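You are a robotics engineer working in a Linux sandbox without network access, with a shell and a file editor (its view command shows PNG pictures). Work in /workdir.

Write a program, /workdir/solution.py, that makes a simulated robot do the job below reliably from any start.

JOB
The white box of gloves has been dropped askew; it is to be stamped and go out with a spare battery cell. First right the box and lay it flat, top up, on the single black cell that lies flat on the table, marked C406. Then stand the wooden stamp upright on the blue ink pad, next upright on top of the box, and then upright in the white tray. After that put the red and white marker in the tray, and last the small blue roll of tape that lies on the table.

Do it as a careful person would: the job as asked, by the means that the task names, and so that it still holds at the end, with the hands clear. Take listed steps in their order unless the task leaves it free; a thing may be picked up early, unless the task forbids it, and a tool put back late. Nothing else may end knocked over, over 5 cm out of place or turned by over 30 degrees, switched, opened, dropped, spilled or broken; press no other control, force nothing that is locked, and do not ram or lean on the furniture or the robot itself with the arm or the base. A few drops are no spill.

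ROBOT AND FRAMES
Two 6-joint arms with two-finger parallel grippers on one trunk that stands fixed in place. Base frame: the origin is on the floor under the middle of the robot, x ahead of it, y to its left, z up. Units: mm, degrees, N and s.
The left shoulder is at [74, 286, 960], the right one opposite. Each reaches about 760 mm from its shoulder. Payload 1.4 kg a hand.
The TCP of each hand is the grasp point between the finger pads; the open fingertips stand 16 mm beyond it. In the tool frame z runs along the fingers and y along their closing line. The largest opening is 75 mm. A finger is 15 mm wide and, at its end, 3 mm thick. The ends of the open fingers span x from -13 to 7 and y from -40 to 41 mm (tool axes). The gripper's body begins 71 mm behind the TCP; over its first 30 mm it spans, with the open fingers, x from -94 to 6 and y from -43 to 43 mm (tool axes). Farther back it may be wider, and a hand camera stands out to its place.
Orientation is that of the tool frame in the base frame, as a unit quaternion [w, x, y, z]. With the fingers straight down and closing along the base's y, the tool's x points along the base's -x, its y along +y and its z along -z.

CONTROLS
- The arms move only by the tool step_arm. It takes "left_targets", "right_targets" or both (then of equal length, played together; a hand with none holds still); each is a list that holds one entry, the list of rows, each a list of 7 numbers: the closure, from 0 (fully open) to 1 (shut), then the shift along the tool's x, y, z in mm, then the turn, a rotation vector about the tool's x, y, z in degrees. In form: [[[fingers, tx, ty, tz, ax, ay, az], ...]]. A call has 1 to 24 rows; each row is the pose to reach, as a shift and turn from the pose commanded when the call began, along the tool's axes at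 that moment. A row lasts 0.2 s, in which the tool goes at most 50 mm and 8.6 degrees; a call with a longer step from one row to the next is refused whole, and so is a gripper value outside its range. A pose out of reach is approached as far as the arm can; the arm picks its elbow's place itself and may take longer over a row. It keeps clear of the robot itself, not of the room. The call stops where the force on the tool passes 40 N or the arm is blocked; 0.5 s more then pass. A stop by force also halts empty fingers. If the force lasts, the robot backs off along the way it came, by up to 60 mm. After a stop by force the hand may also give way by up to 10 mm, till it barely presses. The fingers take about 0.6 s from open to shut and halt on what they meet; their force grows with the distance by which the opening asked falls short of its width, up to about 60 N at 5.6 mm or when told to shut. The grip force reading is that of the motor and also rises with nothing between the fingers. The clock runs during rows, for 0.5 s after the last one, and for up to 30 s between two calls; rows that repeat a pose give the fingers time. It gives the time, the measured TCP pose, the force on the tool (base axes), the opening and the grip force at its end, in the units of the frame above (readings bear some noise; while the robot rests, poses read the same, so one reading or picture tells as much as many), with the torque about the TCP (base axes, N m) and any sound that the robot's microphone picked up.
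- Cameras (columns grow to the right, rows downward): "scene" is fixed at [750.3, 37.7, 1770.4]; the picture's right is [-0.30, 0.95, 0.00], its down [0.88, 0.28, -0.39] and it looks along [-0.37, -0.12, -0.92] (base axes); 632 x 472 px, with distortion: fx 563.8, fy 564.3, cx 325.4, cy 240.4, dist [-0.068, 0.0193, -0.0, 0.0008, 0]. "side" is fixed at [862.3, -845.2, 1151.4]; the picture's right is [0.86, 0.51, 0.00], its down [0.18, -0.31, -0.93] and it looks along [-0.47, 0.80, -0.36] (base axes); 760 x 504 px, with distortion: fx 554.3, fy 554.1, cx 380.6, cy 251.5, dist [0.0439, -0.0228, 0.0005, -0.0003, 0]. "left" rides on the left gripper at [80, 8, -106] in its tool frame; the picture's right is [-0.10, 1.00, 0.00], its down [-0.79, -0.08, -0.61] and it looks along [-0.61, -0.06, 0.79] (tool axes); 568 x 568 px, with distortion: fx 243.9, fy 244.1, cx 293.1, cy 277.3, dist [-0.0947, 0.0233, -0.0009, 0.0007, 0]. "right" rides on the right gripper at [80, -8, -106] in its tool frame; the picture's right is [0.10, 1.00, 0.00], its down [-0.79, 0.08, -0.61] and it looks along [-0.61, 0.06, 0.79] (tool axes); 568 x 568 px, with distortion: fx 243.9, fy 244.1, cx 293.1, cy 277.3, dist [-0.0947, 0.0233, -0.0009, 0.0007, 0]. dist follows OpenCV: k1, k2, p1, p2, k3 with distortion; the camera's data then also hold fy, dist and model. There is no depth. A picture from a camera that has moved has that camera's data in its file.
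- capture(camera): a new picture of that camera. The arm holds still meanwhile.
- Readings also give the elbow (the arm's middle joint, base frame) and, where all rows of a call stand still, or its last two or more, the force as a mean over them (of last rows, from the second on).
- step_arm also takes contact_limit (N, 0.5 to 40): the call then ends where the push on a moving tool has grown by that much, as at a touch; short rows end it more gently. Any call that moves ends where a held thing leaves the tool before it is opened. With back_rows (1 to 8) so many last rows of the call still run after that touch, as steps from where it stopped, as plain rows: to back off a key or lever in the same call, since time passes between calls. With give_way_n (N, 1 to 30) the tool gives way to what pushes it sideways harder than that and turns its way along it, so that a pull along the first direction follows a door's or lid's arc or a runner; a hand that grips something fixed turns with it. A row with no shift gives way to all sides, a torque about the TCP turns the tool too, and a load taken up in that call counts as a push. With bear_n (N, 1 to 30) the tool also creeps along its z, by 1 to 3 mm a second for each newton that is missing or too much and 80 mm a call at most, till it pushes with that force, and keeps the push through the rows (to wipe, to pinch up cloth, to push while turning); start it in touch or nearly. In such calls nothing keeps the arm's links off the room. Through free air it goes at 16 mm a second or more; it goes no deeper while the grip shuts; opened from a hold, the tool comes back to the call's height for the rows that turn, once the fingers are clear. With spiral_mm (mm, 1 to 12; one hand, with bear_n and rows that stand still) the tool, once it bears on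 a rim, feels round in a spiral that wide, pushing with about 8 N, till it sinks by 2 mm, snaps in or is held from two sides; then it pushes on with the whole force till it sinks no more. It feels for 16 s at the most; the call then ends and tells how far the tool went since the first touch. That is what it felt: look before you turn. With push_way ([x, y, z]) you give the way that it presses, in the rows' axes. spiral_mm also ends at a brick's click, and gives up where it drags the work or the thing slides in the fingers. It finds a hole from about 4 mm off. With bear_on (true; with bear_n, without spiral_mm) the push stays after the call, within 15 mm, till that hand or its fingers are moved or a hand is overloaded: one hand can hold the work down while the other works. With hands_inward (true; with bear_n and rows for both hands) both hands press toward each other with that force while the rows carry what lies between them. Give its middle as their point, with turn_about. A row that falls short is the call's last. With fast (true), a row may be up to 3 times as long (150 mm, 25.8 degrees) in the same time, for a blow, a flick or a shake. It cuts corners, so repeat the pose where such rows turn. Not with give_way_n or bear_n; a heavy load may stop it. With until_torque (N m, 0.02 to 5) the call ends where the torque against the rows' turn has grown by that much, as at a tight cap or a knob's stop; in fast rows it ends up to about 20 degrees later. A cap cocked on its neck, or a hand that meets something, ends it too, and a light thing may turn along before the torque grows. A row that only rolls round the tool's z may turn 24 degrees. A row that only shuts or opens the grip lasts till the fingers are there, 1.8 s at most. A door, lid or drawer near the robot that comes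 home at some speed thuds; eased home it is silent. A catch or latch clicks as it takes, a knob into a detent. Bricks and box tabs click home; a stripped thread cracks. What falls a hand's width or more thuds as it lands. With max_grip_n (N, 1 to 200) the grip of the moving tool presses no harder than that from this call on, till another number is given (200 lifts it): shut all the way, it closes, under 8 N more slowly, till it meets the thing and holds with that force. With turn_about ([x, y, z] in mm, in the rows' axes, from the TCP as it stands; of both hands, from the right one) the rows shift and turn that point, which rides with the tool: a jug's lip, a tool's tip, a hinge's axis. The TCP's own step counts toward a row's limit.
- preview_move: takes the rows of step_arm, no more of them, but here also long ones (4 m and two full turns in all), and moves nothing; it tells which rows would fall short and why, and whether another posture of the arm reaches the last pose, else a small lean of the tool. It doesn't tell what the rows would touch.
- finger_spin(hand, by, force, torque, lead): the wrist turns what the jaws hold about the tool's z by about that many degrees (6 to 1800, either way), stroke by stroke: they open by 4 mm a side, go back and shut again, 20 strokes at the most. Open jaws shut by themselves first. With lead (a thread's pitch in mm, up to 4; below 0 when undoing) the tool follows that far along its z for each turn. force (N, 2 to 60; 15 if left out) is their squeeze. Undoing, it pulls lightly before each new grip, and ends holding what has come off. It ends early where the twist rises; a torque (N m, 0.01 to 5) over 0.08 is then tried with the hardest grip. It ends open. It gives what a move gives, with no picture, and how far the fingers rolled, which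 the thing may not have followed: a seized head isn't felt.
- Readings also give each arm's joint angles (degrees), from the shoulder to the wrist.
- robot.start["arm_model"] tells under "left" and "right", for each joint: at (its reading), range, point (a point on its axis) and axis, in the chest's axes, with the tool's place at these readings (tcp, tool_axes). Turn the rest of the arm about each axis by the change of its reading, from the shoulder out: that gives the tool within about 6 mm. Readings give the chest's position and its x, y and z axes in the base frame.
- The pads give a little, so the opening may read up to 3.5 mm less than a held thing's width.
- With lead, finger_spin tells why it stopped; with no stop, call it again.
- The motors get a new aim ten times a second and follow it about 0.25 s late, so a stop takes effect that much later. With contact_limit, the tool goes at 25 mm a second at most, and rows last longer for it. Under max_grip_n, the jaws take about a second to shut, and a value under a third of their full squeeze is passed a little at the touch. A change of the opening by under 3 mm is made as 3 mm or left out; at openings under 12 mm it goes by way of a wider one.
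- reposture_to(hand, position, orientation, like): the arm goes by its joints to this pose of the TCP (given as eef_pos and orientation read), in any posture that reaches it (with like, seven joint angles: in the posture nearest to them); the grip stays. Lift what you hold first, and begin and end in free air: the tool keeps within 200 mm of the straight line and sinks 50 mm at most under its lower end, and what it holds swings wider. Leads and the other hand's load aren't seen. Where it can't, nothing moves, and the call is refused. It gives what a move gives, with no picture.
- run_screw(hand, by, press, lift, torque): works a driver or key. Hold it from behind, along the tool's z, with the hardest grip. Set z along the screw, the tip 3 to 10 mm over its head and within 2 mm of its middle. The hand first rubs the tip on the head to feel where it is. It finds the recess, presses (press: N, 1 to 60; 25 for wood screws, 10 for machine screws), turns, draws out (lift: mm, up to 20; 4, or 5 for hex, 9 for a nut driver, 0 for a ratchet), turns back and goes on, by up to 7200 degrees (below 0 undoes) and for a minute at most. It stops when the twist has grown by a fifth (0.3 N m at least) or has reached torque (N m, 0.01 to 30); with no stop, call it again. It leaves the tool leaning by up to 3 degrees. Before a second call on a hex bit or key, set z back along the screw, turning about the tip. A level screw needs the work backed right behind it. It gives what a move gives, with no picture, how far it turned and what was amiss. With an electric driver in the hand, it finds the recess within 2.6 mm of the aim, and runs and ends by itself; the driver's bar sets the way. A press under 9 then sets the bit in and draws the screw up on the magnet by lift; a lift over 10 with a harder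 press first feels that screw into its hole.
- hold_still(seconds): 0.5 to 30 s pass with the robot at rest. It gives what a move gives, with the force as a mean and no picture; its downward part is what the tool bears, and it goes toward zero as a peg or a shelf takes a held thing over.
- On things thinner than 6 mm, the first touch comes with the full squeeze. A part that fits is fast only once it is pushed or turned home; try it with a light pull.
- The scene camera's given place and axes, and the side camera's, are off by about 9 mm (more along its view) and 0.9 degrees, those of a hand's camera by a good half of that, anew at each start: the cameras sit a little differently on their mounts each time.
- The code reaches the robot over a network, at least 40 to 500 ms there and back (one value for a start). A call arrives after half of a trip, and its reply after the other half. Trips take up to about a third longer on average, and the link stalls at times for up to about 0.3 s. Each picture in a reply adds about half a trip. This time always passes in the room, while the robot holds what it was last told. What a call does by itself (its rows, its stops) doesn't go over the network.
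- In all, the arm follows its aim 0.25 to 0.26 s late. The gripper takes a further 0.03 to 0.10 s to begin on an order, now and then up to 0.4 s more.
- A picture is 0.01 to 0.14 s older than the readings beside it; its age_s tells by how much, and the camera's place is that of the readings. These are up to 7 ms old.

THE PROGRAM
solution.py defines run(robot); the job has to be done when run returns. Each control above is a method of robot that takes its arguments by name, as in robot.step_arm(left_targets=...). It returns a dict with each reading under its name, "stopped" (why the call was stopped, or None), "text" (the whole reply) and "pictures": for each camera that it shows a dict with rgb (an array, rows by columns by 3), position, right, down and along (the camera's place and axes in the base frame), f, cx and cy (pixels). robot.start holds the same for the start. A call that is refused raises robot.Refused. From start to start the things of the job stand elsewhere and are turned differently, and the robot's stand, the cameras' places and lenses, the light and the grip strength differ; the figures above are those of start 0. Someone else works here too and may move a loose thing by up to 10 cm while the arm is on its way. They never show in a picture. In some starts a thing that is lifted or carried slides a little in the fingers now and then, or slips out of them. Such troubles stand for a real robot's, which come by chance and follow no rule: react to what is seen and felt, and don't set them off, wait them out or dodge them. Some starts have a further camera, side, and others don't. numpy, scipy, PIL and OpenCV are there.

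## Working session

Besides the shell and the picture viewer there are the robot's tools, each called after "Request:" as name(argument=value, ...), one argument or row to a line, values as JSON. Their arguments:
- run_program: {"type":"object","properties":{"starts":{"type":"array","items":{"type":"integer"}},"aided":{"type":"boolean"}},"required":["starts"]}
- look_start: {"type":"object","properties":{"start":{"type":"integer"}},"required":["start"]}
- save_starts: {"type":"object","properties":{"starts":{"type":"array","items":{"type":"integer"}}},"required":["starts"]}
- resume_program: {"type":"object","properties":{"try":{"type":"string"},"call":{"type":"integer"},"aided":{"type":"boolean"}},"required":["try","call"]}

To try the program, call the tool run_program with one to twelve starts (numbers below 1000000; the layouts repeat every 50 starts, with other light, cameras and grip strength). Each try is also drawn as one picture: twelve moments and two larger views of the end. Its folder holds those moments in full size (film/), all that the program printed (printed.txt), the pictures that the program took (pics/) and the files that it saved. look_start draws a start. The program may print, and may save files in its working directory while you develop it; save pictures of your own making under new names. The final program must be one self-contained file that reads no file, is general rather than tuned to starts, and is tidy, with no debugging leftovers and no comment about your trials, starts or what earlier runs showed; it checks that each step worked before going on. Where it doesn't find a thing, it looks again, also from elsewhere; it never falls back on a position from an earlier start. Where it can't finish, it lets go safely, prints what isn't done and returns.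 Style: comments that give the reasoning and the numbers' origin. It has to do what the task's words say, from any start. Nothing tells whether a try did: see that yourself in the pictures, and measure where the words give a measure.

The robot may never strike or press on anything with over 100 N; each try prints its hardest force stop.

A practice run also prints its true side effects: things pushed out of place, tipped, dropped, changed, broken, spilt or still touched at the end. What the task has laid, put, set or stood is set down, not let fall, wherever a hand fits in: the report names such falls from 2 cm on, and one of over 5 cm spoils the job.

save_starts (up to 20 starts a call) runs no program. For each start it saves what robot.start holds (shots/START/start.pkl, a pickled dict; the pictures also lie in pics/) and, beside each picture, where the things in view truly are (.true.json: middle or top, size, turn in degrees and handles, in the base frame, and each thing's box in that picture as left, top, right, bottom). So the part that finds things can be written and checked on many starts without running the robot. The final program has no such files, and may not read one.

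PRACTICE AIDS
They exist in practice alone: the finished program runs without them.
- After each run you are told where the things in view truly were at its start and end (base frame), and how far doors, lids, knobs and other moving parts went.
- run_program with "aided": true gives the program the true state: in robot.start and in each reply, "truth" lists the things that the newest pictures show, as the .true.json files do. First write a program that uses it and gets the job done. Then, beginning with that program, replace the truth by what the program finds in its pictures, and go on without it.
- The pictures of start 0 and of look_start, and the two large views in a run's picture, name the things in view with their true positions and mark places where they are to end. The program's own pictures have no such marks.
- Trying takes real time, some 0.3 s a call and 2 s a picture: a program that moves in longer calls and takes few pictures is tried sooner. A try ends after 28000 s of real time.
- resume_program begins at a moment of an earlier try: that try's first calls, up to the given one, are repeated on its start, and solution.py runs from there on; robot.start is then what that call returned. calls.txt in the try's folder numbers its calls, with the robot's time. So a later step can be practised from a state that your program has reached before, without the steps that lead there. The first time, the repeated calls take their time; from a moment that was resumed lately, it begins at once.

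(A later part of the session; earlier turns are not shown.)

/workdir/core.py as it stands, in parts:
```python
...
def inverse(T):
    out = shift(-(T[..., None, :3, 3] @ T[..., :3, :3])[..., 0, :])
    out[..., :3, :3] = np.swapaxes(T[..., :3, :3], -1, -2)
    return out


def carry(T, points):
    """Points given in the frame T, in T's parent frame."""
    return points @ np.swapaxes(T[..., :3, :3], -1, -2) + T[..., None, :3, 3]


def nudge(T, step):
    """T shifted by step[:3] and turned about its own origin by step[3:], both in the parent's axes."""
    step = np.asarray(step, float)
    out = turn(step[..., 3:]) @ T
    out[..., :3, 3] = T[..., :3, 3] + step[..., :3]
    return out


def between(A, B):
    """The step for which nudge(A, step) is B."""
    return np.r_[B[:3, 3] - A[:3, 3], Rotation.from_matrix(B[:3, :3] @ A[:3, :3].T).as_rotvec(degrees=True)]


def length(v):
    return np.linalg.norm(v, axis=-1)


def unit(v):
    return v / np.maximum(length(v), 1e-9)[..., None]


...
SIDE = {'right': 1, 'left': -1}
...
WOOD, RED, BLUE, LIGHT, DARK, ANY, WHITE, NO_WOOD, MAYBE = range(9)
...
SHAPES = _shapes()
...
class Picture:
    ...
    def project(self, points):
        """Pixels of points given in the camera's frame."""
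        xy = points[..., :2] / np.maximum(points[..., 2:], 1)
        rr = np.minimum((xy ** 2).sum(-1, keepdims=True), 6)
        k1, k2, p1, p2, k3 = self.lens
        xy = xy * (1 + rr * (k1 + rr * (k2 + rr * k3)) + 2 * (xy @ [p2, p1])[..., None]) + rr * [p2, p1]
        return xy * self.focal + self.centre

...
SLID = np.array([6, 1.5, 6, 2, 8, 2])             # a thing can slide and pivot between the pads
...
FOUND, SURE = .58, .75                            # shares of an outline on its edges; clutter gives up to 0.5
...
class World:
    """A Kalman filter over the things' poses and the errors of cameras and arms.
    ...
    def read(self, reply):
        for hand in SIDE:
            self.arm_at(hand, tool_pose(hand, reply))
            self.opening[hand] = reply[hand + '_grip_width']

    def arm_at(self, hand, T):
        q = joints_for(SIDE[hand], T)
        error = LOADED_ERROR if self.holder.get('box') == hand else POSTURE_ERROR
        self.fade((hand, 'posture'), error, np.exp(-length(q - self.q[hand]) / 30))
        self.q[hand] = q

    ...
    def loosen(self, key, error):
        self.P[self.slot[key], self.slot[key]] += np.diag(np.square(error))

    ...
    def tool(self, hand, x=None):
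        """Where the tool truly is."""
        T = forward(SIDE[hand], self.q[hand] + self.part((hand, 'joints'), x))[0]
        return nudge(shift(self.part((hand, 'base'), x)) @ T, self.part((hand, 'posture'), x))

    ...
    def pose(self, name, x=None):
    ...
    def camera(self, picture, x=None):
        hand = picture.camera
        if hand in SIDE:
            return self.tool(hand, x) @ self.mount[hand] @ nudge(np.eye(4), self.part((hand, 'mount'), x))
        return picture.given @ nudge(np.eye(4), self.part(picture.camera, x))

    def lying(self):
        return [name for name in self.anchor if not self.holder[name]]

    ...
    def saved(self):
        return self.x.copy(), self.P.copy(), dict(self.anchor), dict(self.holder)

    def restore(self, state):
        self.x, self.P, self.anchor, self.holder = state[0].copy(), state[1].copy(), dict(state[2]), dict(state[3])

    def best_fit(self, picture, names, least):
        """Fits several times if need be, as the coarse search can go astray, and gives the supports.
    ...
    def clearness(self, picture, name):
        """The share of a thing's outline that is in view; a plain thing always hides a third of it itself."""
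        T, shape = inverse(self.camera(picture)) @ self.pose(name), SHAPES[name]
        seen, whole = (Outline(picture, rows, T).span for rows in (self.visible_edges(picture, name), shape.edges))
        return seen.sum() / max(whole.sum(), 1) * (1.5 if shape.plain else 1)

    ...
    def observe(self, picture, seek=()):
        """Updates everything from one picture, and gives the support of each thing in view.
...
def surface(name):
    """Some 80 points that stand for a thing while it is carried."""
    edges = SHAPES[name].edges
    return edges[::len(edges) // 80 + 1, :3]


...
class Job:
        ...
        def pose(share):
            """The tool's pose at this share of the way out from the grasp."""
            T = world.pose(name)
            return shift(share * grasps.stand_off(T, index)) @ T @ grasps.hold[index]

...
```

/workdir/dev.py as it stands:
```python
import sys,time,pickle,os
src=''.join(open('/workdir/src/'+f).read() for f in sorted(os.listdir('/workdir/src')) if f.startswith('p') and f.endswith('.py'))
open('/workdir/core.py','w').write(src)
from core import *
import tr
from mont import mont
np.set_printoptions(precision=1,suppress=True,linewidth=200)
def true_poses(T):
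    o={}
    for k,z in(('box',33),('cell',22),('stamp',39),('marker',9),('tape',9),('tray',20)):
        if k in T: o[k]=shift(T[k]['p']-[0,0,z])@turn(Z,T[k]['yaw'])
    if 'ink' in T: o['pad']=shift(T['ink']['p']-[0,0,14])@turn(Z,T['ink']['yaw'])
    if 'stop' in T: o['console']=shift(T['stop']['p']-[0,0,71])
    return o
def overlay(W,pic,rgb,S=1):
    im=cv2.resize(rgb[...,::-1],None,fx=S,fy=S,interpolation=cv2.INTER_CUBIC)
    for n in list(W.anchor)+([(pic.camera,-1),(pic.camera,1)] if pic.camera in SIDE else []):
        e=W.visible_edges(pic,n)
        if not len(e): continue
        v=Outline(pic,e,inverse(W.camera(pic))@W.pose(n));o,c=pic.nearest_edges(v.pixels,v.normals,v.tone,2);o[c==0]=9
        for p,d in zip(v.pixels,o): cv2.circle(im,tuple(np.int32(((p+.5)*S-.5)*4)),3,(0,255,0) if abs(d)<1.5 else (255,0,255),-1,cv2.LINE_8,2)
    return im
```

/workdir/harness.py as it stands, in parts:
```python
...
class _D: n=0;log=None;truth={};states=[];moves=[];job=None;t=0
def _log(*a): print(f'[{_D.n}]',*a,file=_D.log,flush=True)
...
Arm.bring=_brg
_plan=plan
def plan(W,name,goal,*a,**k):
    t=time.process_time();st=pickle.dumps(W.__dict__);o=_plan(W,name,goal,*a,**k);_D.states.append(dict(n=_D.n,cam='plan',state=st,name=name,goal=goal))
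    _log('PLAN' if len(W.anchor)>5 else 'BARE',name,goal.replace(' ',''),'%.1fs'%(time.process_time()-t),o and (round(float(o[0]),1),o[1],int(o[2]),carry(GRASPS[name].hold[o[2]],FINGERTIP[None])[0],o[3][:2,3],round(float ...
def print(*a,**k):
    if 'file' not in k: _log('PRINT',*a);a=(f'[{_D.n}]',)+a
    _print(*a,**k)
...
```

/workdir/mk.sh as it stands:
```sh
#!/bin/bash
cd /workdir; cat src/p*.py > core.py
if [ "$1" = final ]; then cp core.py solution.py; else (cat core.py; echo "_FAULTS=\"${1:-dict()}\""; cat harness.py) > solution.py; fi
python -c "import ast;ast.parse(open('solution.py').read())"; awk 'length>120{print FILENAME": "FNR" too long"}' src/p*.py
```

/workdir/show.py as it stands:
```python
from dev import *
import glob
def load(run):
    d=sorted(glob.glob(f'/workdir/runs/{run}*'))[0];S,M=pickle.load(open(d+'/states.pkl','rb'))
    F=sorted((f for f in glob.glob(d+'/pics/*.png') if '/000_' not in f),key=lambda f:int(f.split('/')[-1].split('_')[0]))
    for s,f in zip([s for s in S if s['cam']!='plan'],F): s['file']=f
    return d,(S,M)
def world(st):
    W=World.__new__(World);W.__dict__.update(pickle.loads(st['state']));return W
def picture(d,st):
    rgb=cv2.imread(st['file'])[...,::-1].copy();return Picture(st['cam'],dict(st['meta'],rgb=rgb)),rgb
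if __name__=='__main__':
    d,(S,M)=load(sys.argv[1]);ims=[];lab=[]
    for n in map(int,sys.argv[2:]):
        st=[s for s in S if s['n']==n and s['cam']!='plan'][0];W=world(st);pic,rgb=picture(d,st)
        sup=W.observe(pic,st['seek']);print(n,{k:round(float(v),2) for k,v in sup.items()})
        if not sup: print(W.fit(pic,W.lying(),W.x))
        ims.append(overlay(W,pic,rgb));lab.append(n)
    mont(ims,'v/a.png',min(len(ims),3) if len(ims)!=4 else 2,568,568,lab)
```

View /workdir/v/a.png

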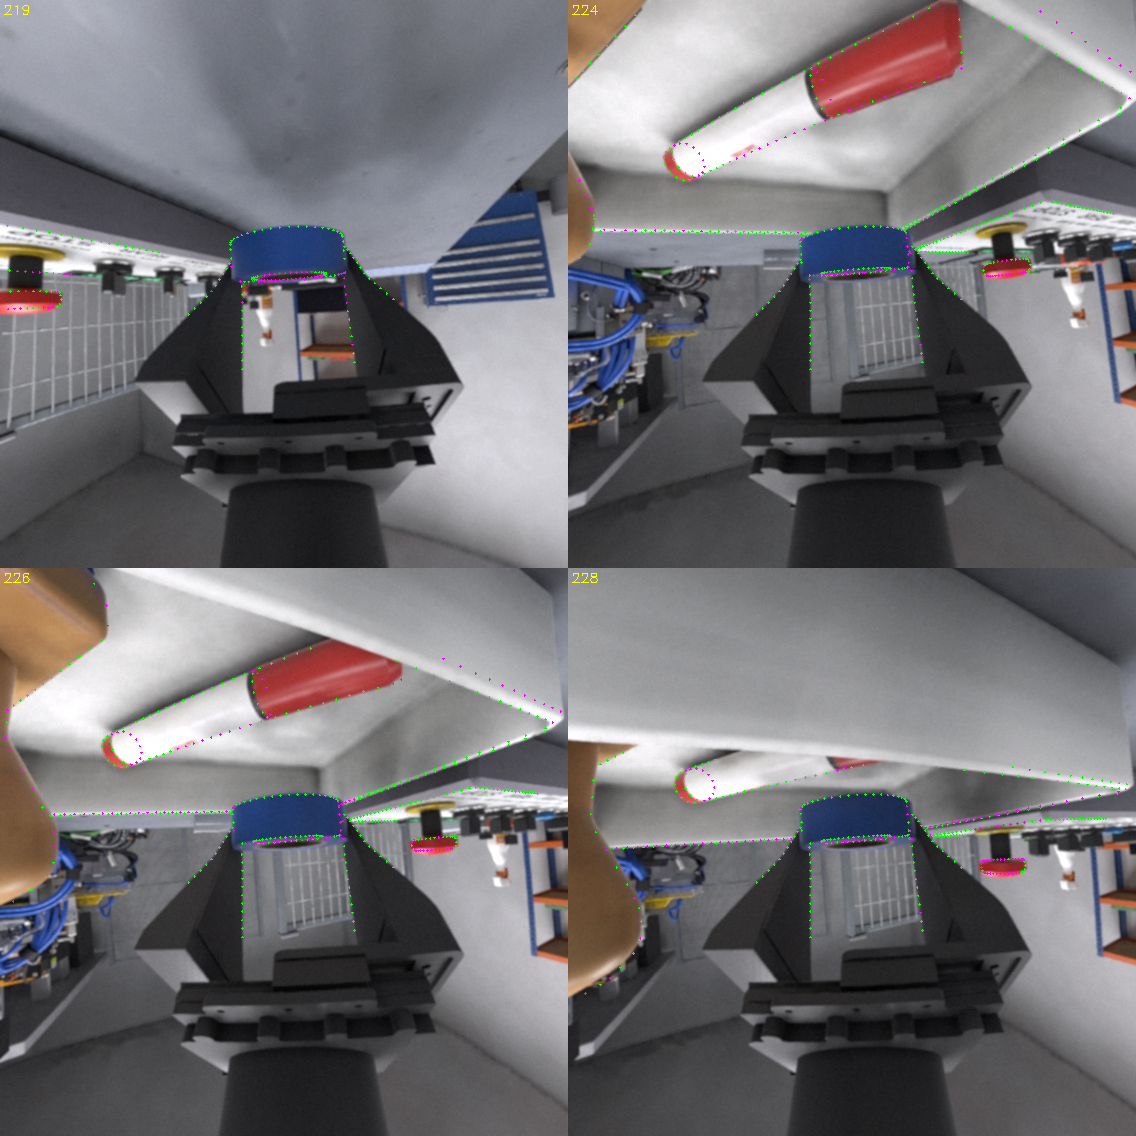

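```bash
cd /workdir && export OMP_NUM_THREADS=1 OPENBLAS_NUM_THREADS=1 && cat > t36.py <<'E'
# how often follow() takes a slide, and with which supports
from show import *
def follow(self,picture,name):
    before=self.saved();out=[];T0=inverse(self.tool(self.holder[name]))@self.pose(name);best=(-1,None)
    for share in (.05,1,2.5):
        self.restore(before);self.loosen(name,share*SLID)
        s=self.best_fit(picture,[name],.4).get(name,0)
        d=between(T0,inverse(self.tool(self.holder[name]))@self.pose(name))
        out.append((s,d))
        if s>best[0]+.15: best=s,self.saved(),share
        if best[0]>SURE: break
    self.restore(best[1]);LOG.append((name,best[2],out));return best[0]
World.follow=follow
for d in sorted(sum([glob.glob(f'runs/{a}*') for a in sys.argv[1:]],[])):
    d,(S,M)=load(d[5:]);o=[]
    for s,nx in zip(S,S[1:]):
        if s['cam']=='plan': continue
        W=world(s);held=[n for n in W.anchor if W.holder[n]]
        if not held or s['sup'].get(held[0],0)>.9 or s['sup'].get(held[0],0)==0: continue
        LOG=[];pic,_=picture(d,s)
        hand=pic.camera
        if hand in SIDE:
            W.arm_at(hand,pic.given@inverse(W.mount[hand]));W.best_fit(pic,[(hand,-1),(hand,1)],.5)
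        W.best_fit(pic,W.lying(),.65);W.follow(pic,held[0])
        for name,share,out in LOG:
            if share>.1: print(d[-12:],s['n'],s['cam'][0],name,share,' | '.join(f'{a:.2f} {np.round(b).astype(int)}' for a,b in out),flush=True)
E
timeout 560 python t36.py 031
```

```text
1_start31400 176 s marker 1 0.00 [0 0 0 0 0 0] | 0.89 [-1  0  0  0 -1  0]
31_start3314 253 l tape 1 0.53 [0 0 0 0 1 0] | 0.73 [-3 -1  6  0  0  0] | 0.74 [-4 -1  7  1  0  0]
1_start48203 105 r stamp 1 0.59 [0 0 0 0 0 0] | 0.74 [ 0  0 -2  1 -1  0] | 0.75 [ 0 -1 -3  1 -1  0]
31_start7008 120 r stamp 1 0.73 [0 0 0 0 0 0] | 0.90 [-2  1  3  0  2  1]
31_start9152 188 r stamp 1 0.48 [0 0 0 0 0 0] | 0.72 [-1  0  4  0 -1  0] | 0.75 [-2 -1  4  1  0 -1]
```

```bash
cd /workdir && export OMP_NUM_THREADS=1 OPENBLAS_NUM_THREADS=1 && cat > t37.py <<'E'
from show import *
exec(open('t36.py').read().split('World.follow=follow')[0].split('from show import *')[1]);World.follow=follow
d,(S,M)=load('031_start123456')
for n in (224,):
  for seed in range(5):
    s=[s for s in S if s['n']==n][0];W=world(s);pic,rgb=picture(d,s);LOG=[]
    if seed: W.random=np.random.default_rng(seed)
    W.observe(pic)
    for name,share,out in LOG: print(n,name,share,' | '.join(f'{a:.2f} {np.round(b).astype(int)}' for a,b in out),flush=True)
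cv2.imwrite('v/a.png',np.hstack([cv2.resize(x[200:310,210:370],None,fx=4,fy=4,interpolation=cv2.INTER_CUBIC) for x in (rgb[...,::-1],cv2.cvtColor(np.uint8(np.clip(pic.maps[0][BLUE]*200,0,255)),cv2.COLOR_GRAY2BGR))]))
E
python t37.py
```

```text
224 tape 0.05 0.71 [-2 -1  8  1  3  0] | 0.73 [ 0  0  6 -2  4 -1] | 0.72 [-2 -1  8  1  4  0]
224 tape 0.05 0.74 [-2 -1  8  1  3  0] | 0.70 [-2 -1  8  1  4  0] | 0.72 [-2 -1  8  1  3  0]
224 tape 0.05 0.72 [-2 -1  8  1  3  0] | 0.70 [-1  0  7  0  4  0] | 0.71 [-1  0  7  0  4  0]
224 tape 0.05 0.74 [-2 -1  8  1  3  0] | 0.76 [-2  1  8 -1  4  0] | 0.73 [ 0  0  6 -2  4 -1]
224 tape 0.05 0.72 [-2  0  8 -1  4  0] | 0.70 [-1  0  7  0  4  0] | 0.72 [-1  0  7  0  4  0]
```

View /workdir/v/a.png

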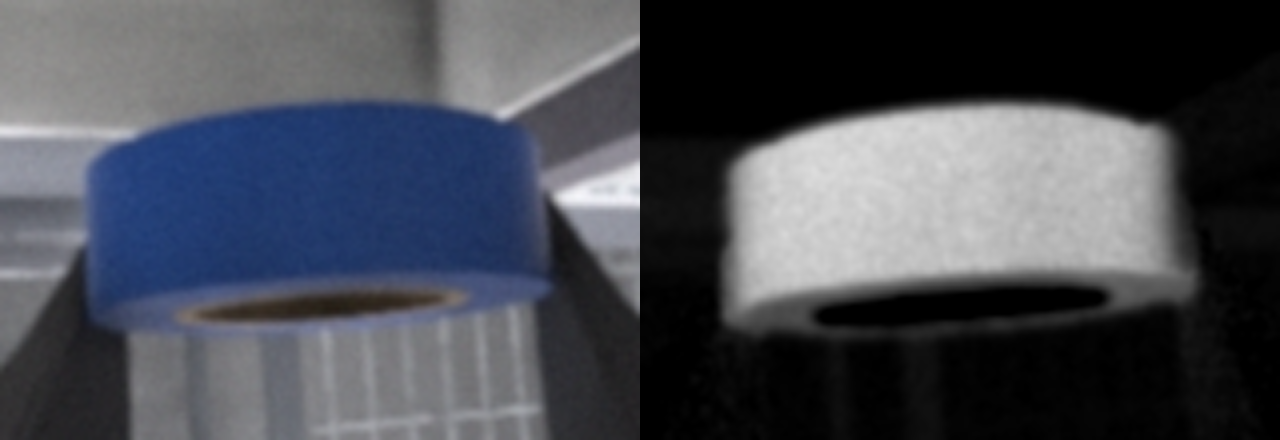

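```bash
cd /workdir && export OMP_NUM_THREADS=1 OPENBLAS_NUM_THREADS=1 && cat > t38.py <<'E'
# pixel shift of the held thing between successive hand pictures (colour masks), and true in-hand motion
from show import *
TONE=dict(stamp=WOOD,marker=RED,tape=BLUE)
for d in sorted(sum([glob.glob(f'runs/{a}*') for a in sys.argv[1:]],[])):
    d,(S,M)=load(d[5:]);o=[];last=None
    for s in S:
        if s['cam'] not in SIDE: continue
        W=world(s);held=[n for n in W.anchor if W.holder[n]]
        if not held or held[0]=='box': last=None;continue
        name=held[0];pic,_=picture(d,s)
        if W.clearness(pic,name)<.4: continue
        px=pic.project(carry(inverse(W.camera(pic))@W.pose(name),SHAPES[name].corners))
        m=np.zeros((568,568),'u1');cv2.fillConvexPoly(m,cv2.convexHull(px.round().astype('i4')),1);m=cv2.dilate(m,np.ones((21,21),'u1'))
        a=(pic.maps[0][TONE[name]]>.25)&(m>0)
        if a.sum()<30: continue
        c=np.argwhere(a).mean(0)
        if last is not None and length(c-last[0])>2.5: o.append(f"{s['n']}{name[:3]} {np.round(c-last[0],1)} area {a.sum()/last[1]:.2f}")
        last=c,a.sum()
    if o: print(d[-14:],' | '.join(o),flush=True)
E
timeout 560 python t38.py 031 030 028 027 | cut -c1-260
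```

```text
ns/027_start37 103sta [-4.8 -1.6] area 0.94 | 175mar [7.3 3.6] area 0.73 | 207tap [ 2.8 -0.2] area 0.92 | 211tap [ 4.2 -0.1] area 0.97
ns/027_start38 104sta [ 3.1 -8.7] area 1.36 | 137sta [-3.2  8.4] area 0.71 | 141sta [2.6 1.3] area 0.96 | 179mar [11.8  6.3] area 0.46
ns/027_start39 139sta [36.6  2.9] area 0.55 | 165mar [4.1 0.3] area 0.98 | 167mar [-3.5 -0.5] area 0.98
ns/027_start55 42sta [-2.3 -3.1] area 1.15 | 175sta [ 3.2 -0.2] area 0.95 | 303tap [8.  2.7] area 0.71
ns/027_start74 245sta [-4.6  2.6] area 0.99
ns/027_start77 109sta [ -3.4 -12.3] area 1.47 | 143sta [ 2.5 10.8] area 0.66 | 150sta [4.2 1. ] area 0.95
ns/027_start80 146sta [30.9 -8.1] area 0.55 | 179mar [9.7 4.1] area 0.62 | 214tap [5.8 2.5] area 0.78
ns/027_start84 103sta [ 7.  -7.2] area 1.21 | 105sta [-6.1  6.4] area 0.81 | 141sta [18.1 -6.7] area 0.72 | 170mar [-2.5 -0.6] area 0.97 | 200tap [ 5.8 -0. ] area 0.70
s/028_start105 121sta [ 2.9 -1.1] area 0.95 | 210mar [3.6 0.6] area 1.02 | 249tap [7.7 4.6] area 0.72
/028_start1058 113sta [-3.6  0.6] area 0.97 | 122sta [4.5 0.2] area 0.91 | 143sta [-2.8 -5.7] area 1.10 | 147sta [2.6 3.2] area 0.92 | 177sta [4.8 7. ] area 0.89 | 189sta [ 6.  -1.2] area 0.85
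s/028_start124 184sta [ 3.9 -1.4] area 1.01 | 223sta [5.4 0. ] area 0.87 | 251mar [3.6 0.5] area 1.02
/028_start2064 41sta [-2.5  0.5] area 0.97 | 135sta [ 2.  -7.2] area 1.42 | 167sta [ 4.3 -1.5] area 0.99 | 176sta [31.3 -4.9] area 0.54 | 241tap [ 22.  -14.8] area 0.13
/028_start5117 102sta [ 5.5 -0.4] area 1.12 | 136sta [-4.  -0.4] area 0.96 | 147sta [4.  2.2] area 0.92 | 173mar [3.7 1.1] area 1.03 | 177mar [-2.6 -0.6] area 0.97 | 213tap [ 5.9 -2.3] area 0.72
/028_start9003 103sta [-1. -8.] area 1.29 | 136sta [1.7 7.3] area 0.80
s/030_start205 69mar [ 2.8 -0.1] area 0.93 | 233mar [ 4.5 -0.3] area 0.95 | 277tap [ 30.9 -21.7] area 0.04
s/030_start224 85mar [-2.8  1.3] area 1.06 | 219sta [-5.6  1.7] area 0.95 | 227sta [ 7.4 -2. ] area 0.84 | 253mar [2.9 0.4] area 1.01 | 257mar [-3.1 -0.8] area 0.97
s/030_start227 113sta [ -3.9 -12. ] area 1.46 | 150sta [ 5.7 11.4] area 0.65 | 154sta [11.3  2.3] area 0.85 | 216tap [-0.4 -3.3] area 1.00
s/030_start230 146sta [31.2 -7.7] area 0.54 | 177mar [5.6 2.4] area 0.76
s/030_start311 139sta [31.1 -6.9] area 0.55 | 164mar [4.6 1.1] area 1.03 | 168mar [-3.1 -0.6] area 0.96 | 173mar [32.8 11.7] area 0.30 | 203tap [ 18.3 -22.5] area 0.25
s/030_start412 104sta [-2.5 -3.8] area 0.99 | 135sta [4.7 1.7] area 0.95 | 139sta [4.3 1. ] area 0.92
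/030_start5117 108sta [ 5.3 -0.2] area 1.14 | 139sta [-4.5 -0.5] area 0.95 | 147sta [3.7 2.3] area 0.91 | 190mar [3.7 0.8] area 1.02 | 194mar [-2.6 -0.6] area 0.97
s/030_start513 100sta [-5.4 -9.3] area 1.06 | 104sta [1.8 2.2] area 0.95 | 108sta [2.  1.8] area 0.96 | 130sta [4.1 6.7] area 0.87 | 134sta [2.7 0.3] area 0.98
31_start123456 154sta [27.8 -1.2] area 0.57
31_start250059 105sta [ 3.5 -6.2] area 1.30 | 146sta [32.4 -6.4] area 0.51 | 180mar [15.8  7.7] area 0.62
031_start31400 107sta [ 4.1 -4. ] area 1.14 | 140sta [-6.   2.8] area 0.88 | 177mar [4.6 0.4] area 1.03 | 181mar [-3.  -0.6] area 0.96 | 221tap [4.1 1.9] area 0.86
/031_start3314 40sta [ 3.1 -0.6] area 1.02 | 141sta [-0.1 -5.1] area 1.25 | 174sta [ 4.5 -0.8] area 1.00 | 182sta [32.3 -5.8] area 0.53 | 227mar [8.4 4.2] area 0.67
031_start45665 102sta [2.3 3.9] area 1.28 | 133sta [-0.4 -5.6] area 0.78 | 167mar [3.5 0.6] area 1.00 | 205tap [ 23.  -10.4] area 0.14
031_start48203 103sta [ 2.2 -3.1] area 1.23 | 107sta [ 3.6 -0.8] area 1.03 | 136sta [-0.9  2.6] area 0.85 | 180mar [11.9  0.2] area 0.77 | 211tap [6.6 0.5] area 0.76
31_start660404 141sta [19.9 -4.5] area 0.67 | 207tap [2.2 1.3] area 0.92
/031_start7008 112sta [-2.7  0.7] area 0.98 | 120sta [4.2 0.2] area 0.91 | 140sta [-1.1 -4.5] area 1.08 | 171sta [-2.3 -7.6] area 0.76 | 180sta [ 4.7 -0.3] area 0.91 | 242tap [2.7 0.4] area 0.93
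031_start72851 73sta [ 2.5 -0.3] area 1.01 | 104sta [2.  7.5] area 1.24 | 135sta [-5.2 -1.1] area 0.85 | 146sta [24.3 -6.8] area 0.58 | 181mar [22.3 10.1] area 0.46 | 210tap [ 4.7 -0.7] area 0.90 | 215tap [3.4 1. ] area 0.97
031_start88807 178mar [36.4  9.3] area 0.22 | 210tap [6.8 2.6] area 0.77
/031_start9152 125sta [4.9 1.1] area 0.91 | 149sta [-2.9 -3.9] area 1.17 | 156sta [2.2 1.6] area 0.95 | 180sta [2.2 2.3] area 0.94 | 214mar [3.1 0.4] area 1.05 | 218mar [12.5  3.6] area 0.46
31_start999910 110sta [ -5.4 -10.3] area 1.31 | 114sta [2.2 2.2] area 0.93 | 118sta [1.6 2.5] area 0.91 | 140sta [-0.2  3.4] area 0.80
```

```bash
cd /workdir && python - <<'E'
s=open('harness.py').read()
s=s.replace("""_plan=plan
def plan(W,name,goal,*a,**k):
""","""def _shifted(W,name,key):
    if not _D.faults.get(key): return
    _D.faults[key]-=1
    if _D.faults[key]: return
    rng=np.random.default_rng(int(_D.t*10));T=W.pose(name)
    others=np.vstack([carry(W.pose(o),surface(o)) for o in W.lying() if o!=name])[:,:2]
    for _ in range(300):
        N=nudge(T,np.r_[unit(rng.normal(size=2))*rng.uniform(45,100),0,0,0,rng.uniform(-25,25)])
        P=carry(N,surface(name))[:,:2]
        if length(P[:,None]-others).min()>22 and length(N[:2,3]-others).min()>30 and 320<N[0,3]<max(T[0,3],520):
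            W.anchor[name]=N@inverse(T)@W.anchor[name];_log('PRINT SHIFT',name,between(T,W.pose(name)));return
_bl=best_landing
def best_landing(W,hand,name,goal,*a):
    if goal in W.anchor: _shifted(W,goal,'goal_'+goal)
    return _bl(W,hand,name,goal,*a)
_plan=plan
def plan(W,name,goal,*a,**k):
    _shifted(W,name,'move_'+name)
""")
open('harness.py','w').write(s)
E
./mk.sh "dict(goal_cell=1,goal_pad=1,goal_tray=1,move_stamp=1,move_tape=1)"
```

```text
(no output)
```

Request:
run_program(
  starts=[1201,1203,1209,1212,1215],
  aided=true,
)

```text
start 1201: the program ran to its end; ended at 866 s after 301 calls; force stops 0; side effects: none; picture: runs/032_start1201/film.png
truly, at the start (base frame, mm): sealed box of gloves middle [507.0, 81.0, 793.0], turned -83.0 degrees; battery cell middle [633.0, -285.0, 742.0], turned -159.0 degrees; rubber stamp middle [324.0, -53.0, 759.0], turned 45.0 degrees; ink top [410.0, -225.0, 734.0], turned 96.0 degrees; marker pen middle [376.0, 112.0, 729.0], turned 113.0 degrees; white counting tray middle [528.0, 101.0, 740.0], turned -90.0 degrees; insulating tape middle [443.0, 251.0, 729.0], turned 13.0 degrees; ink pad middle [374.0, -229.0, 728.0], turned 96.0 degrees; front clamp switch middle [601.0, 478.0, 777.0], turned to 0.0 degrees (shut 0.0, open 90.0); rear clamp switch middle [601.0, 423.0, 777.0], turned to 0.0 degrees (shut 0.0, open 90.0); red stop button middle [601.0, 369.0, 791.0], slid to 0.0 (shut 0.0, open 8.0); side clamp switch middle [601.0, 532.0, 777.0], turned to 0.0 degrees (shut 0.0, open 90.0); blue reset button middle [601.0, 587.0, 771.0], slid to -0.0 (shut 0.0, open 4.0)
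truly, at the end (base frame, mm): sealed box of gloves middle [612.0, -388.0, 788.0], turned -129.0 degrees; battery cell middle [633.0, -285.0, 742.0], turned -159.0 degrees; rubber stamp middle [324.0, -53.0, 759.0], turned 45.0 degrees; ink top [410.0, -225.0, 734.0], turned 96.0 degrees; white counting tray top [528.0, 101.0, 723.0], turned -90.0 degrees; marker pen middle [376.0, 112.0, 729.0], turned 113.0 degrees; white counting tray middle [528.0, 101.0, 740.0], turned -90.0 degrees; insulating tape middle [443.0, 251.0, 729.0], turned 13.0 degrees; side clamp switch middle [601.0, 532.0, 777.0], turned to 0.0 degrees (shut 0.0, open 90.0); blue reset button middle [601.0, 587.0, 771.0], slid to -0.0 (shut 0.0, open 4.0); front clamp switch middle [601.0, 478.0, 777.0], turned to 0.0 degrees (shut 0.0, open 90.0)
truly, parts that move: front clamp switch turns from 0 (shut) to 90 (open) degrees: 0 at the start, 0 to 0 on the way, 0 at the end; rear clamp switch turns from 0 (shut) to 90 (open) degrees: 0 at the start, 0 to 0 on the way, 0 at the end; red stop button slides from 0 (shut) to 8 (open) mm: 0 at the start, 0 to 0 on the way, 0 at the end; side clamp switch turns from 0 (shut) to 90 (open) degrees: 0 at the start, 0 to 0 on the way, 0 at the end; blue reset button slides from 0 (shut) to 4 (open) mm: -0 at the start, -0 to -0 on the way, -0 at the end; console power switch turns from 0 (shut) to 90 (open) degrees: 90 at the start, 90 to 90 on the way, 90 at the end; tall yellow clamp slides from 0 (shut) to 20 (open) mm: 0 at the start, 0 to 0 on the way, 0 at the end; short yellow clamp slides from 0 (shut) to 20 (open) mm: 0 at the start, 0 to 0 on the way, 0 at the end
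[53] Trying again: the box is not where it was.
[72] Trying again: the box is nowhere to be seen.
[107] Trying again: no grasp of the box leads to the cell.
[140] Trying again: no grasp of the box leads to the cell.
[173] Trying again: no grasp of the box leads to the cell.
[204] Trying again: no grasp of the box leads to the cell.
[236] Trying again: no grasp of the box leads to the cell.
[268] Trying again: no grasp of the box leads to the cell.
[301] Trying again: no grasp of the box leads to the cell.
[301] Not done: the box on the cell.
[301] Not done: the stamp on the pad.
[301] Not done: the stamp on the box.
[301] Not done: the stamp on the tray.
[301] Not done: the marker on the tray.
[301] Not done: the tape on the tray.
[301] end t 866 cpu 244

start 1203: the program ran to its end; ended at 780 s after 246 calls; force stops 0; side effects: none; picture: runs/032_start1203/film.png
truly, at the start (base frame, mm): sealed box of gloves middle [569.0, 81.0, 793.0], turned -83.0 degrees; battery cell middle [689.0, -262.0, 742.0], turned -114.0 degrees; rubber stamp middle [380.0, -19.0, 759.0], turned 156.0 degrees; ink top [454.0, -311.0, 734.0], turned -1.0 degrees; marker pen middle [471.0, 109.0, 729.0], turned -99.0 degrees; white counting tray middle [590.0, 100.0, 740.0], turned -90.0 degrees; insulating tape middle [383.0, 191.0, 729.0], turned 34.0 degrees; ink pad middle [455.0, -275.0, 728.0], turned -1.0 degrees; front clamp switch middle [651.0, 477.0, 777.0], turned to 0.0 degrees (shut 0.0, open 90.0); rear clamp switch middle [651.0, 423.0, 777.0], turned to 0.0 degrees (shut 0.0, open 90.0); red stop button middle [651.0, 368.0, 791.0], slid to 0.0 (shut 0.0, open 8.0); side clamp switch middle [651.0, 532.0, 777.0], turned to 0.0 degrees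 (shut 0.0, open 90.0)
truly, at the end (base frame, mm): sealed box of gloves middle [643.0, -372.0, 790.0], turned -119.0 degrees; battery cell middle [689.0, -262.0, 742.0], turned -114.0 degrees; rubber stamp middle [380.0, -19.0, 759.0], turned 156.0 degrees; ink top [454.0, -311.0, 734.0], turned -1.0 degrees; white counting tray top [590.0, 100.0, 723.0], turned -90.0 degrees; marker pen middle [471.0, 109.0, 729.0], turned -99.0 degrees; white counting tray middle [590.0, 100.0, 740.0], turned -90.0 degrees; insulating tape middle [383.0, 191.0, 729.0], turned 34.0 degrees; ink pad middle [455.0, -275.0, 728.0], turned -1.0 degrees
truly, parts that move: front clamp switch turns from 0 (shut) to 90 (open) degrees: 0 at the start, 0 to 0 on the way, 0 at the end; rear clamp switch turns from 0 (shut) to 90 (open) degrees: 0 at the start, 0 to 0 on the way, 0 at the end; red stop button slides from 0 (shut) to 8 (open) mm: 0 at the start, 0 to 0 on the way, 0 at the end; side clamp switch turns from 0 (shut) to 90 (open) degrees: 0 at the start, 0 to 0 on the way, 0 at the end; short yellow clamp slides from 0 (shut) to 20 (open) mm: 0 at the start, 0 to 0 on the way, 0 at the end; tall yellow clamp slides from 0 (shut) to 20 (open) mm: 0 at the start, 0 to 0 on the way, 0 at the end; near black pusher slides from 0 (shut) to 20 (open) mm: 0 at the start, 0 to 0 on the way, 0 at the end; blue reset button slides from 0 (shut) to 4 (open) mm: -0 at the start, -0 to -0 on the way, -0 at the end
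[51] Trying again: the box is not where it was.
[86] Trying again: no grasp of the box leads to the cell.
[92] Trying again: the box is not where it was.
[128] Trying again: no grasp of the box leads to the cell.
[136] Trying again: the box is not where it was.
[173] Trying again: no grasp of the box leads to the cell.
[179] Trying again: the box is not where it was.
[214] Trying again: no grasp of the box leads to the cell.
[246] Trying again: no grasp of the box leads to the cell.
[246] Not done: the box on the cell.
[246] Not done: the stamp on the pad.
[246] Not done: the stamp on the box.
[246] Not done: the stamp on the tray.
[246] Not done: the marker on the tray.
[246] Not done: the tape on the tray.
[246] end t 779 cpu 238

start 1209: the program ran to its end; ended at 509 s after 260 calls; force stops 0; side effects: none; picture: runs/032_start1209/film.png
truly, at the start (base frame, mm): sealed box of gloves middle [549.0, 65.0, 793.0], turned -83.0 degrees; battery cell middle [662.0, -251.0, 742.0], turned -158.0 degrees; rubber stamp middle [421.0, -3.0, 759.0], turned 73.0 degrees; ink top [396.0, -273.0, 734.0], turned 128.0 degrees; marker pen middle [344.0, 97.0, 729.0], turned 161.0 degrees; white counting tray middle [570.0, 84.0, 740.0], turned -90.0 degrees; insulating tape middle [489.0, 300.0, 729.0], turned 65.0 degrees; ink pad middle [367.0, -295.0, 728.0], turned 128.0 degrees; red stop button middle [601.0, 318.0, 791.0], slid to 0.0 (shut 0.0, open 8.0); rear clamp switch middle [601.0, 373.0, 777.0], turned to 0.0 degrees (shut 0.0, open 90.0)
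truly, at the end (base frame, mm): sealed box of gloves middle [651.0, -248.0, 798.0], turned -107.0 degrees; battery cell middle [662.0, -251.0, 742.0], turned -158.0 degrees; rubber stamp middle [542.0, 31.0, 763.0], turned 135.0 degrees; ink top [396.0, -273.0, 734.0], turned 128.0 degrees; white counting tray top [571.0, 84.0, 723.0], turned -90.0 degrees; marker pen middle [567.0, 94.0, 733.0], turned 135.0 degrees; white counting tray middle [571.0, 84.0, 740.0], turned -90.0 degrees; insulating tape middle [598.0, 132.0, 733.0], turned 18.0 degrees; ink pad middle [367.0, -295.0, 728.0], turned 128.0 degrees; console power switch middle [601.0, 591.0, 777.0], turned to 90.0 degrees (shut 0.0, open 90.0); blue reset button middle [601.0, 536.0, 771.0], slid to -0.0 (shut 0.0, open 4.0); side clamp switch middle [601.0, 482.0, 777.0], turned to 0.0 degrees (shut 0.0, open 90.0)
truly, parts that move: red stop button slides from 0 (shut) to 8 (open) mm: 0 at the start, 0 to 0 on the way, 0 at the end; rear clamp switch turns from 0 (shut) to 90 (open) degrees: 0 at the start, 0 to 0 on the way, 0 at the end; console power switch turns from 0 (shut) to 90 (open) degrees: 90 at the start, 90 to 90 on the way, 90 at the end; blue reset button slides from 0 (shut) to 4 (open) mm: -0 at the start, -0 to -0 on the way, -0 at the end; side clamp switch turns from 0 (shut) to 90 (open) degrees: 0 at the start, 0 to 0 on the way, 0 at the end; front clamp switch turns from 0 (shut) to 90 (open) degrees: 0 at the start, 0 to 0 on the way, 0 at the end; tall yellow clamp slides from 0 (shut) to 20 (open) mm: 0 at the start, 0 to 0 on the way, 0 at the end; short yellow clamp slides from 0 (shut) to 20 (open) mm: 0 at the start, 0 to 0 on the way, 0 at the end
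[64] Trying again: things have shifted around the stamp.
[209] Trying again: things have shifted around the tape.
[218] Trying again: things have shifted around the tape.
[260] end t 509 cpu 130

start 1212: the program ran to its end; ended at 555 s after 255 calls; force stops 0; side effects: none; picture: runs/032_start1212/film.png
truly, at the start (base frame, mm): sealed box of gloves middle [599.0, 128.0, 793.0], turned -83.0 degrees; battery cell middle [717.0, -203.0, 742.0], turned 41.0 degrees; rubber stamp middle [403.0, 39.0, 759.0], turned -64.0 degrees; ink top [407.0, -160.0, 734.0], turned -151.0 degrees; marker pen middle [501.0, 137.0, 729.0], turned 97.0 degrees; white counting tray middle [620.0, 148.0, 740.0], turned -90.0 degrees; insulating tape middle [524.0, 390.0, 729.0], turned -88.0 degrees; ink pad middle [424.0, -192.0, 728.0], turned -151.0 degrees
truly, at the end (base frame, mm): sealed box of gloves middle [716.0, -208.0, 798.0], turned -108.0 degrees; battery cell middle [717.0, -203.0, 742.0], turned 41.0 degrees; rubber stamp middle [589.0, 90.0, 763.0], turned -46.0 degrees; ink top [407.0, -160.0, 734.0], turned -151.0 degrees; white counting tray top [620.0, 148.0, 723.0], turned -90.0 degrees; marker pen middle [620.0, 149.0, 733.0], turned 135.0 degrees; white counting tray middle [620.0, 148.0, 740.0], turned -90.0 degrees; insulating tape middle [650.0, 195.0, 733.0], turned -60.0 degrees
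truly, parts that move: red stop button slides from 0 (shut) to 8 (open) mm: 0 at the start, 0 to 0 on the way, 0 at the end; rear clamp switch turns from 0 (shut) to 90 (open) degrees: 0 at the start, 0 to 0 on the way, 0 at the end; front clamp switch turns from 0 (shut) to 90 (open) degrees: 0 at the start, 0 to 0 on the way, 0 at the end; tall yellow clamp slides from 0 (shut) to 20 (open) mm: 0 at the start, 0 to 0 on the way, 0 at the end; short yellow clamp slides from 0 (shut) to 20 (open) mm: 0 at the start, 0 to 0 on the way, 0 at the end; near black pusher slides from 0 (shut) to 20 (open) mm: 0 at the start, 0 to 0 on the way, 0 at the end; side clamp switch turns from 0 (shut) to 90 (open) degrees: 0 at the start, 0 to 0 on the way, 0 at the end; blue reset button slides from 0 (shut) to 4 (open) mm: -0 at the start, -0 to -0 on the way, -0 at the end
[65] Trying again: things have shifted around the stamp.
[203] Trying again: things have shifted around the tape.
[215] Trying again: things have shifted around the tape.
[255] end t 554 cpu 131

start 1215: the program ran to its end; ended at 634 s after 308 calls; force stops 0; side effects: none; picture: runs/032_start1215/film.png
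truly, at the start (base frame, mm): sealed box of gloves middle [549.0, 76.0, 793.0], turned -83.0 degrees; battery cell middle [646.0, -250.0, 742.0], turned 119.0 degrees; rubber stamp middle [306.0, -75.0, 759.0], turned -90.0 degrees; ink top [407.0, -214.0, 734.0], turned -91.0 degrees; marker pen middle [384.0, 82.0, 729.0], turned 54.0 degrees; white counting tray middle [570.0, 96.0, 740.0], turned -90.0 degrees; insulating tape middle [333.0, 359.0, 729.0], turned 59.0 degrees; ink pad middle [443.0, -215.0, 728.0], turned -91.0 degrees; red stop button middle [601.0, 419.0, 791.0], slid to 0.0 (shut 0.0, open 8.0)
truly, at the end (base frame, mm): sealed box of gloves middle [633.0, -279.0, 798.0], turned -63.0 degrees; battery cell middle [640.0, -261.0, 742.0], turned 124.0 degrees; rubber stamp middle [544.0, 43.0, 763.0], turned -44.0 degrees; ink top [407.0, -214.0, 734.0], turned -91.0 degrees; white counting tray top [572.0, 97.0, 723.0], turned -90.0 degrees; marker pen middle [565.0, 104.0, 733.0], turned -44.0 degrees; white counting tray middle [572.0, 97.0, 740.0], turned -90.0 degrees; insulating tape middle [605.0, 137.0, 733.0], turned 121.0 degrees; side clamp switch middle [601.0, 582.0, 777.0], turned to 0.0 degrees (shut 0.0, open 90.0); front clamp switch middle [601.0, 528.0, 777.0], turned to 0.0 degrees (shut 0.0, open 90.0); blue reset button middle [601.0, 637.0, 771.0], slid to -0.0 (shut 0.0, open 4.0); rear clamp switch middle [601.0, 473.0, 777.0], turned to 0.0 degrees (shut 0.0, open 90.0); red stop button middle [601.0, 419.0, 791.0], slid to 0.0 (shut 0.0, open 8.0)
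truly, parts that move: red stop button slides from 0 (shut) to 8 (open) mm: 0 at the start, 0 to 0 on the way, 0 at the end; side clamp switch turns from 0 (shut) to 90 (open) degrees: 0 at the start, 0 to 0 on the way, 0 at the end; front clamp switch turns from 0 (shut) to 90 (open) degrees: 0 at the start, 0 to 0 on the way, 0 at the end; blue reset button slides from 0 (shut) to 4 (open) mm: -0 at the start, -0 to -0 on the way, -0 at the end; rear clamp switch turns from 0 (shut) to 90 (open) degrees: 0 at the start, 0 to 0 on the way, 0 at the end; tall yellow clamp slides from 0 (shut) to 20 (open) mm: 0 at the start, 0 to 0 on the way, 0 at the end; short yellow clamp slides from 0 (shut) to 20 (open) mm: 0 at the start, 0 to 0 on the way, 0 at the end; near black pusher slides from 0 (shut) to 20 (open) mm: 0 at the start, 0 to 0 on the way, 0 at the end
[55] Trying again: the box has not come to rest on the cell.
[59] Trying again: the right arm fell short (stopped in row 10 (right hand): the arm was blocked; the commanded pose is now the measured one).
[76] Trying again: the box has not come to rest on the cell.
[95] Trying again: the right arm fell short (stopped in row 24 (right hand): the arm was blocked (hand on something outside); the commanded pose is now the measured one).
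[99] Trying again: the right arm fell short (stopped in row 17 (right hand): the arm was blocked (hand on something outside); the commanded pose is now the measured one).
[125] Trying again: there is no free way for the right arm.
[267] Trying again: things have shifted around the tape.
[308] end t 634 cpu 179
```

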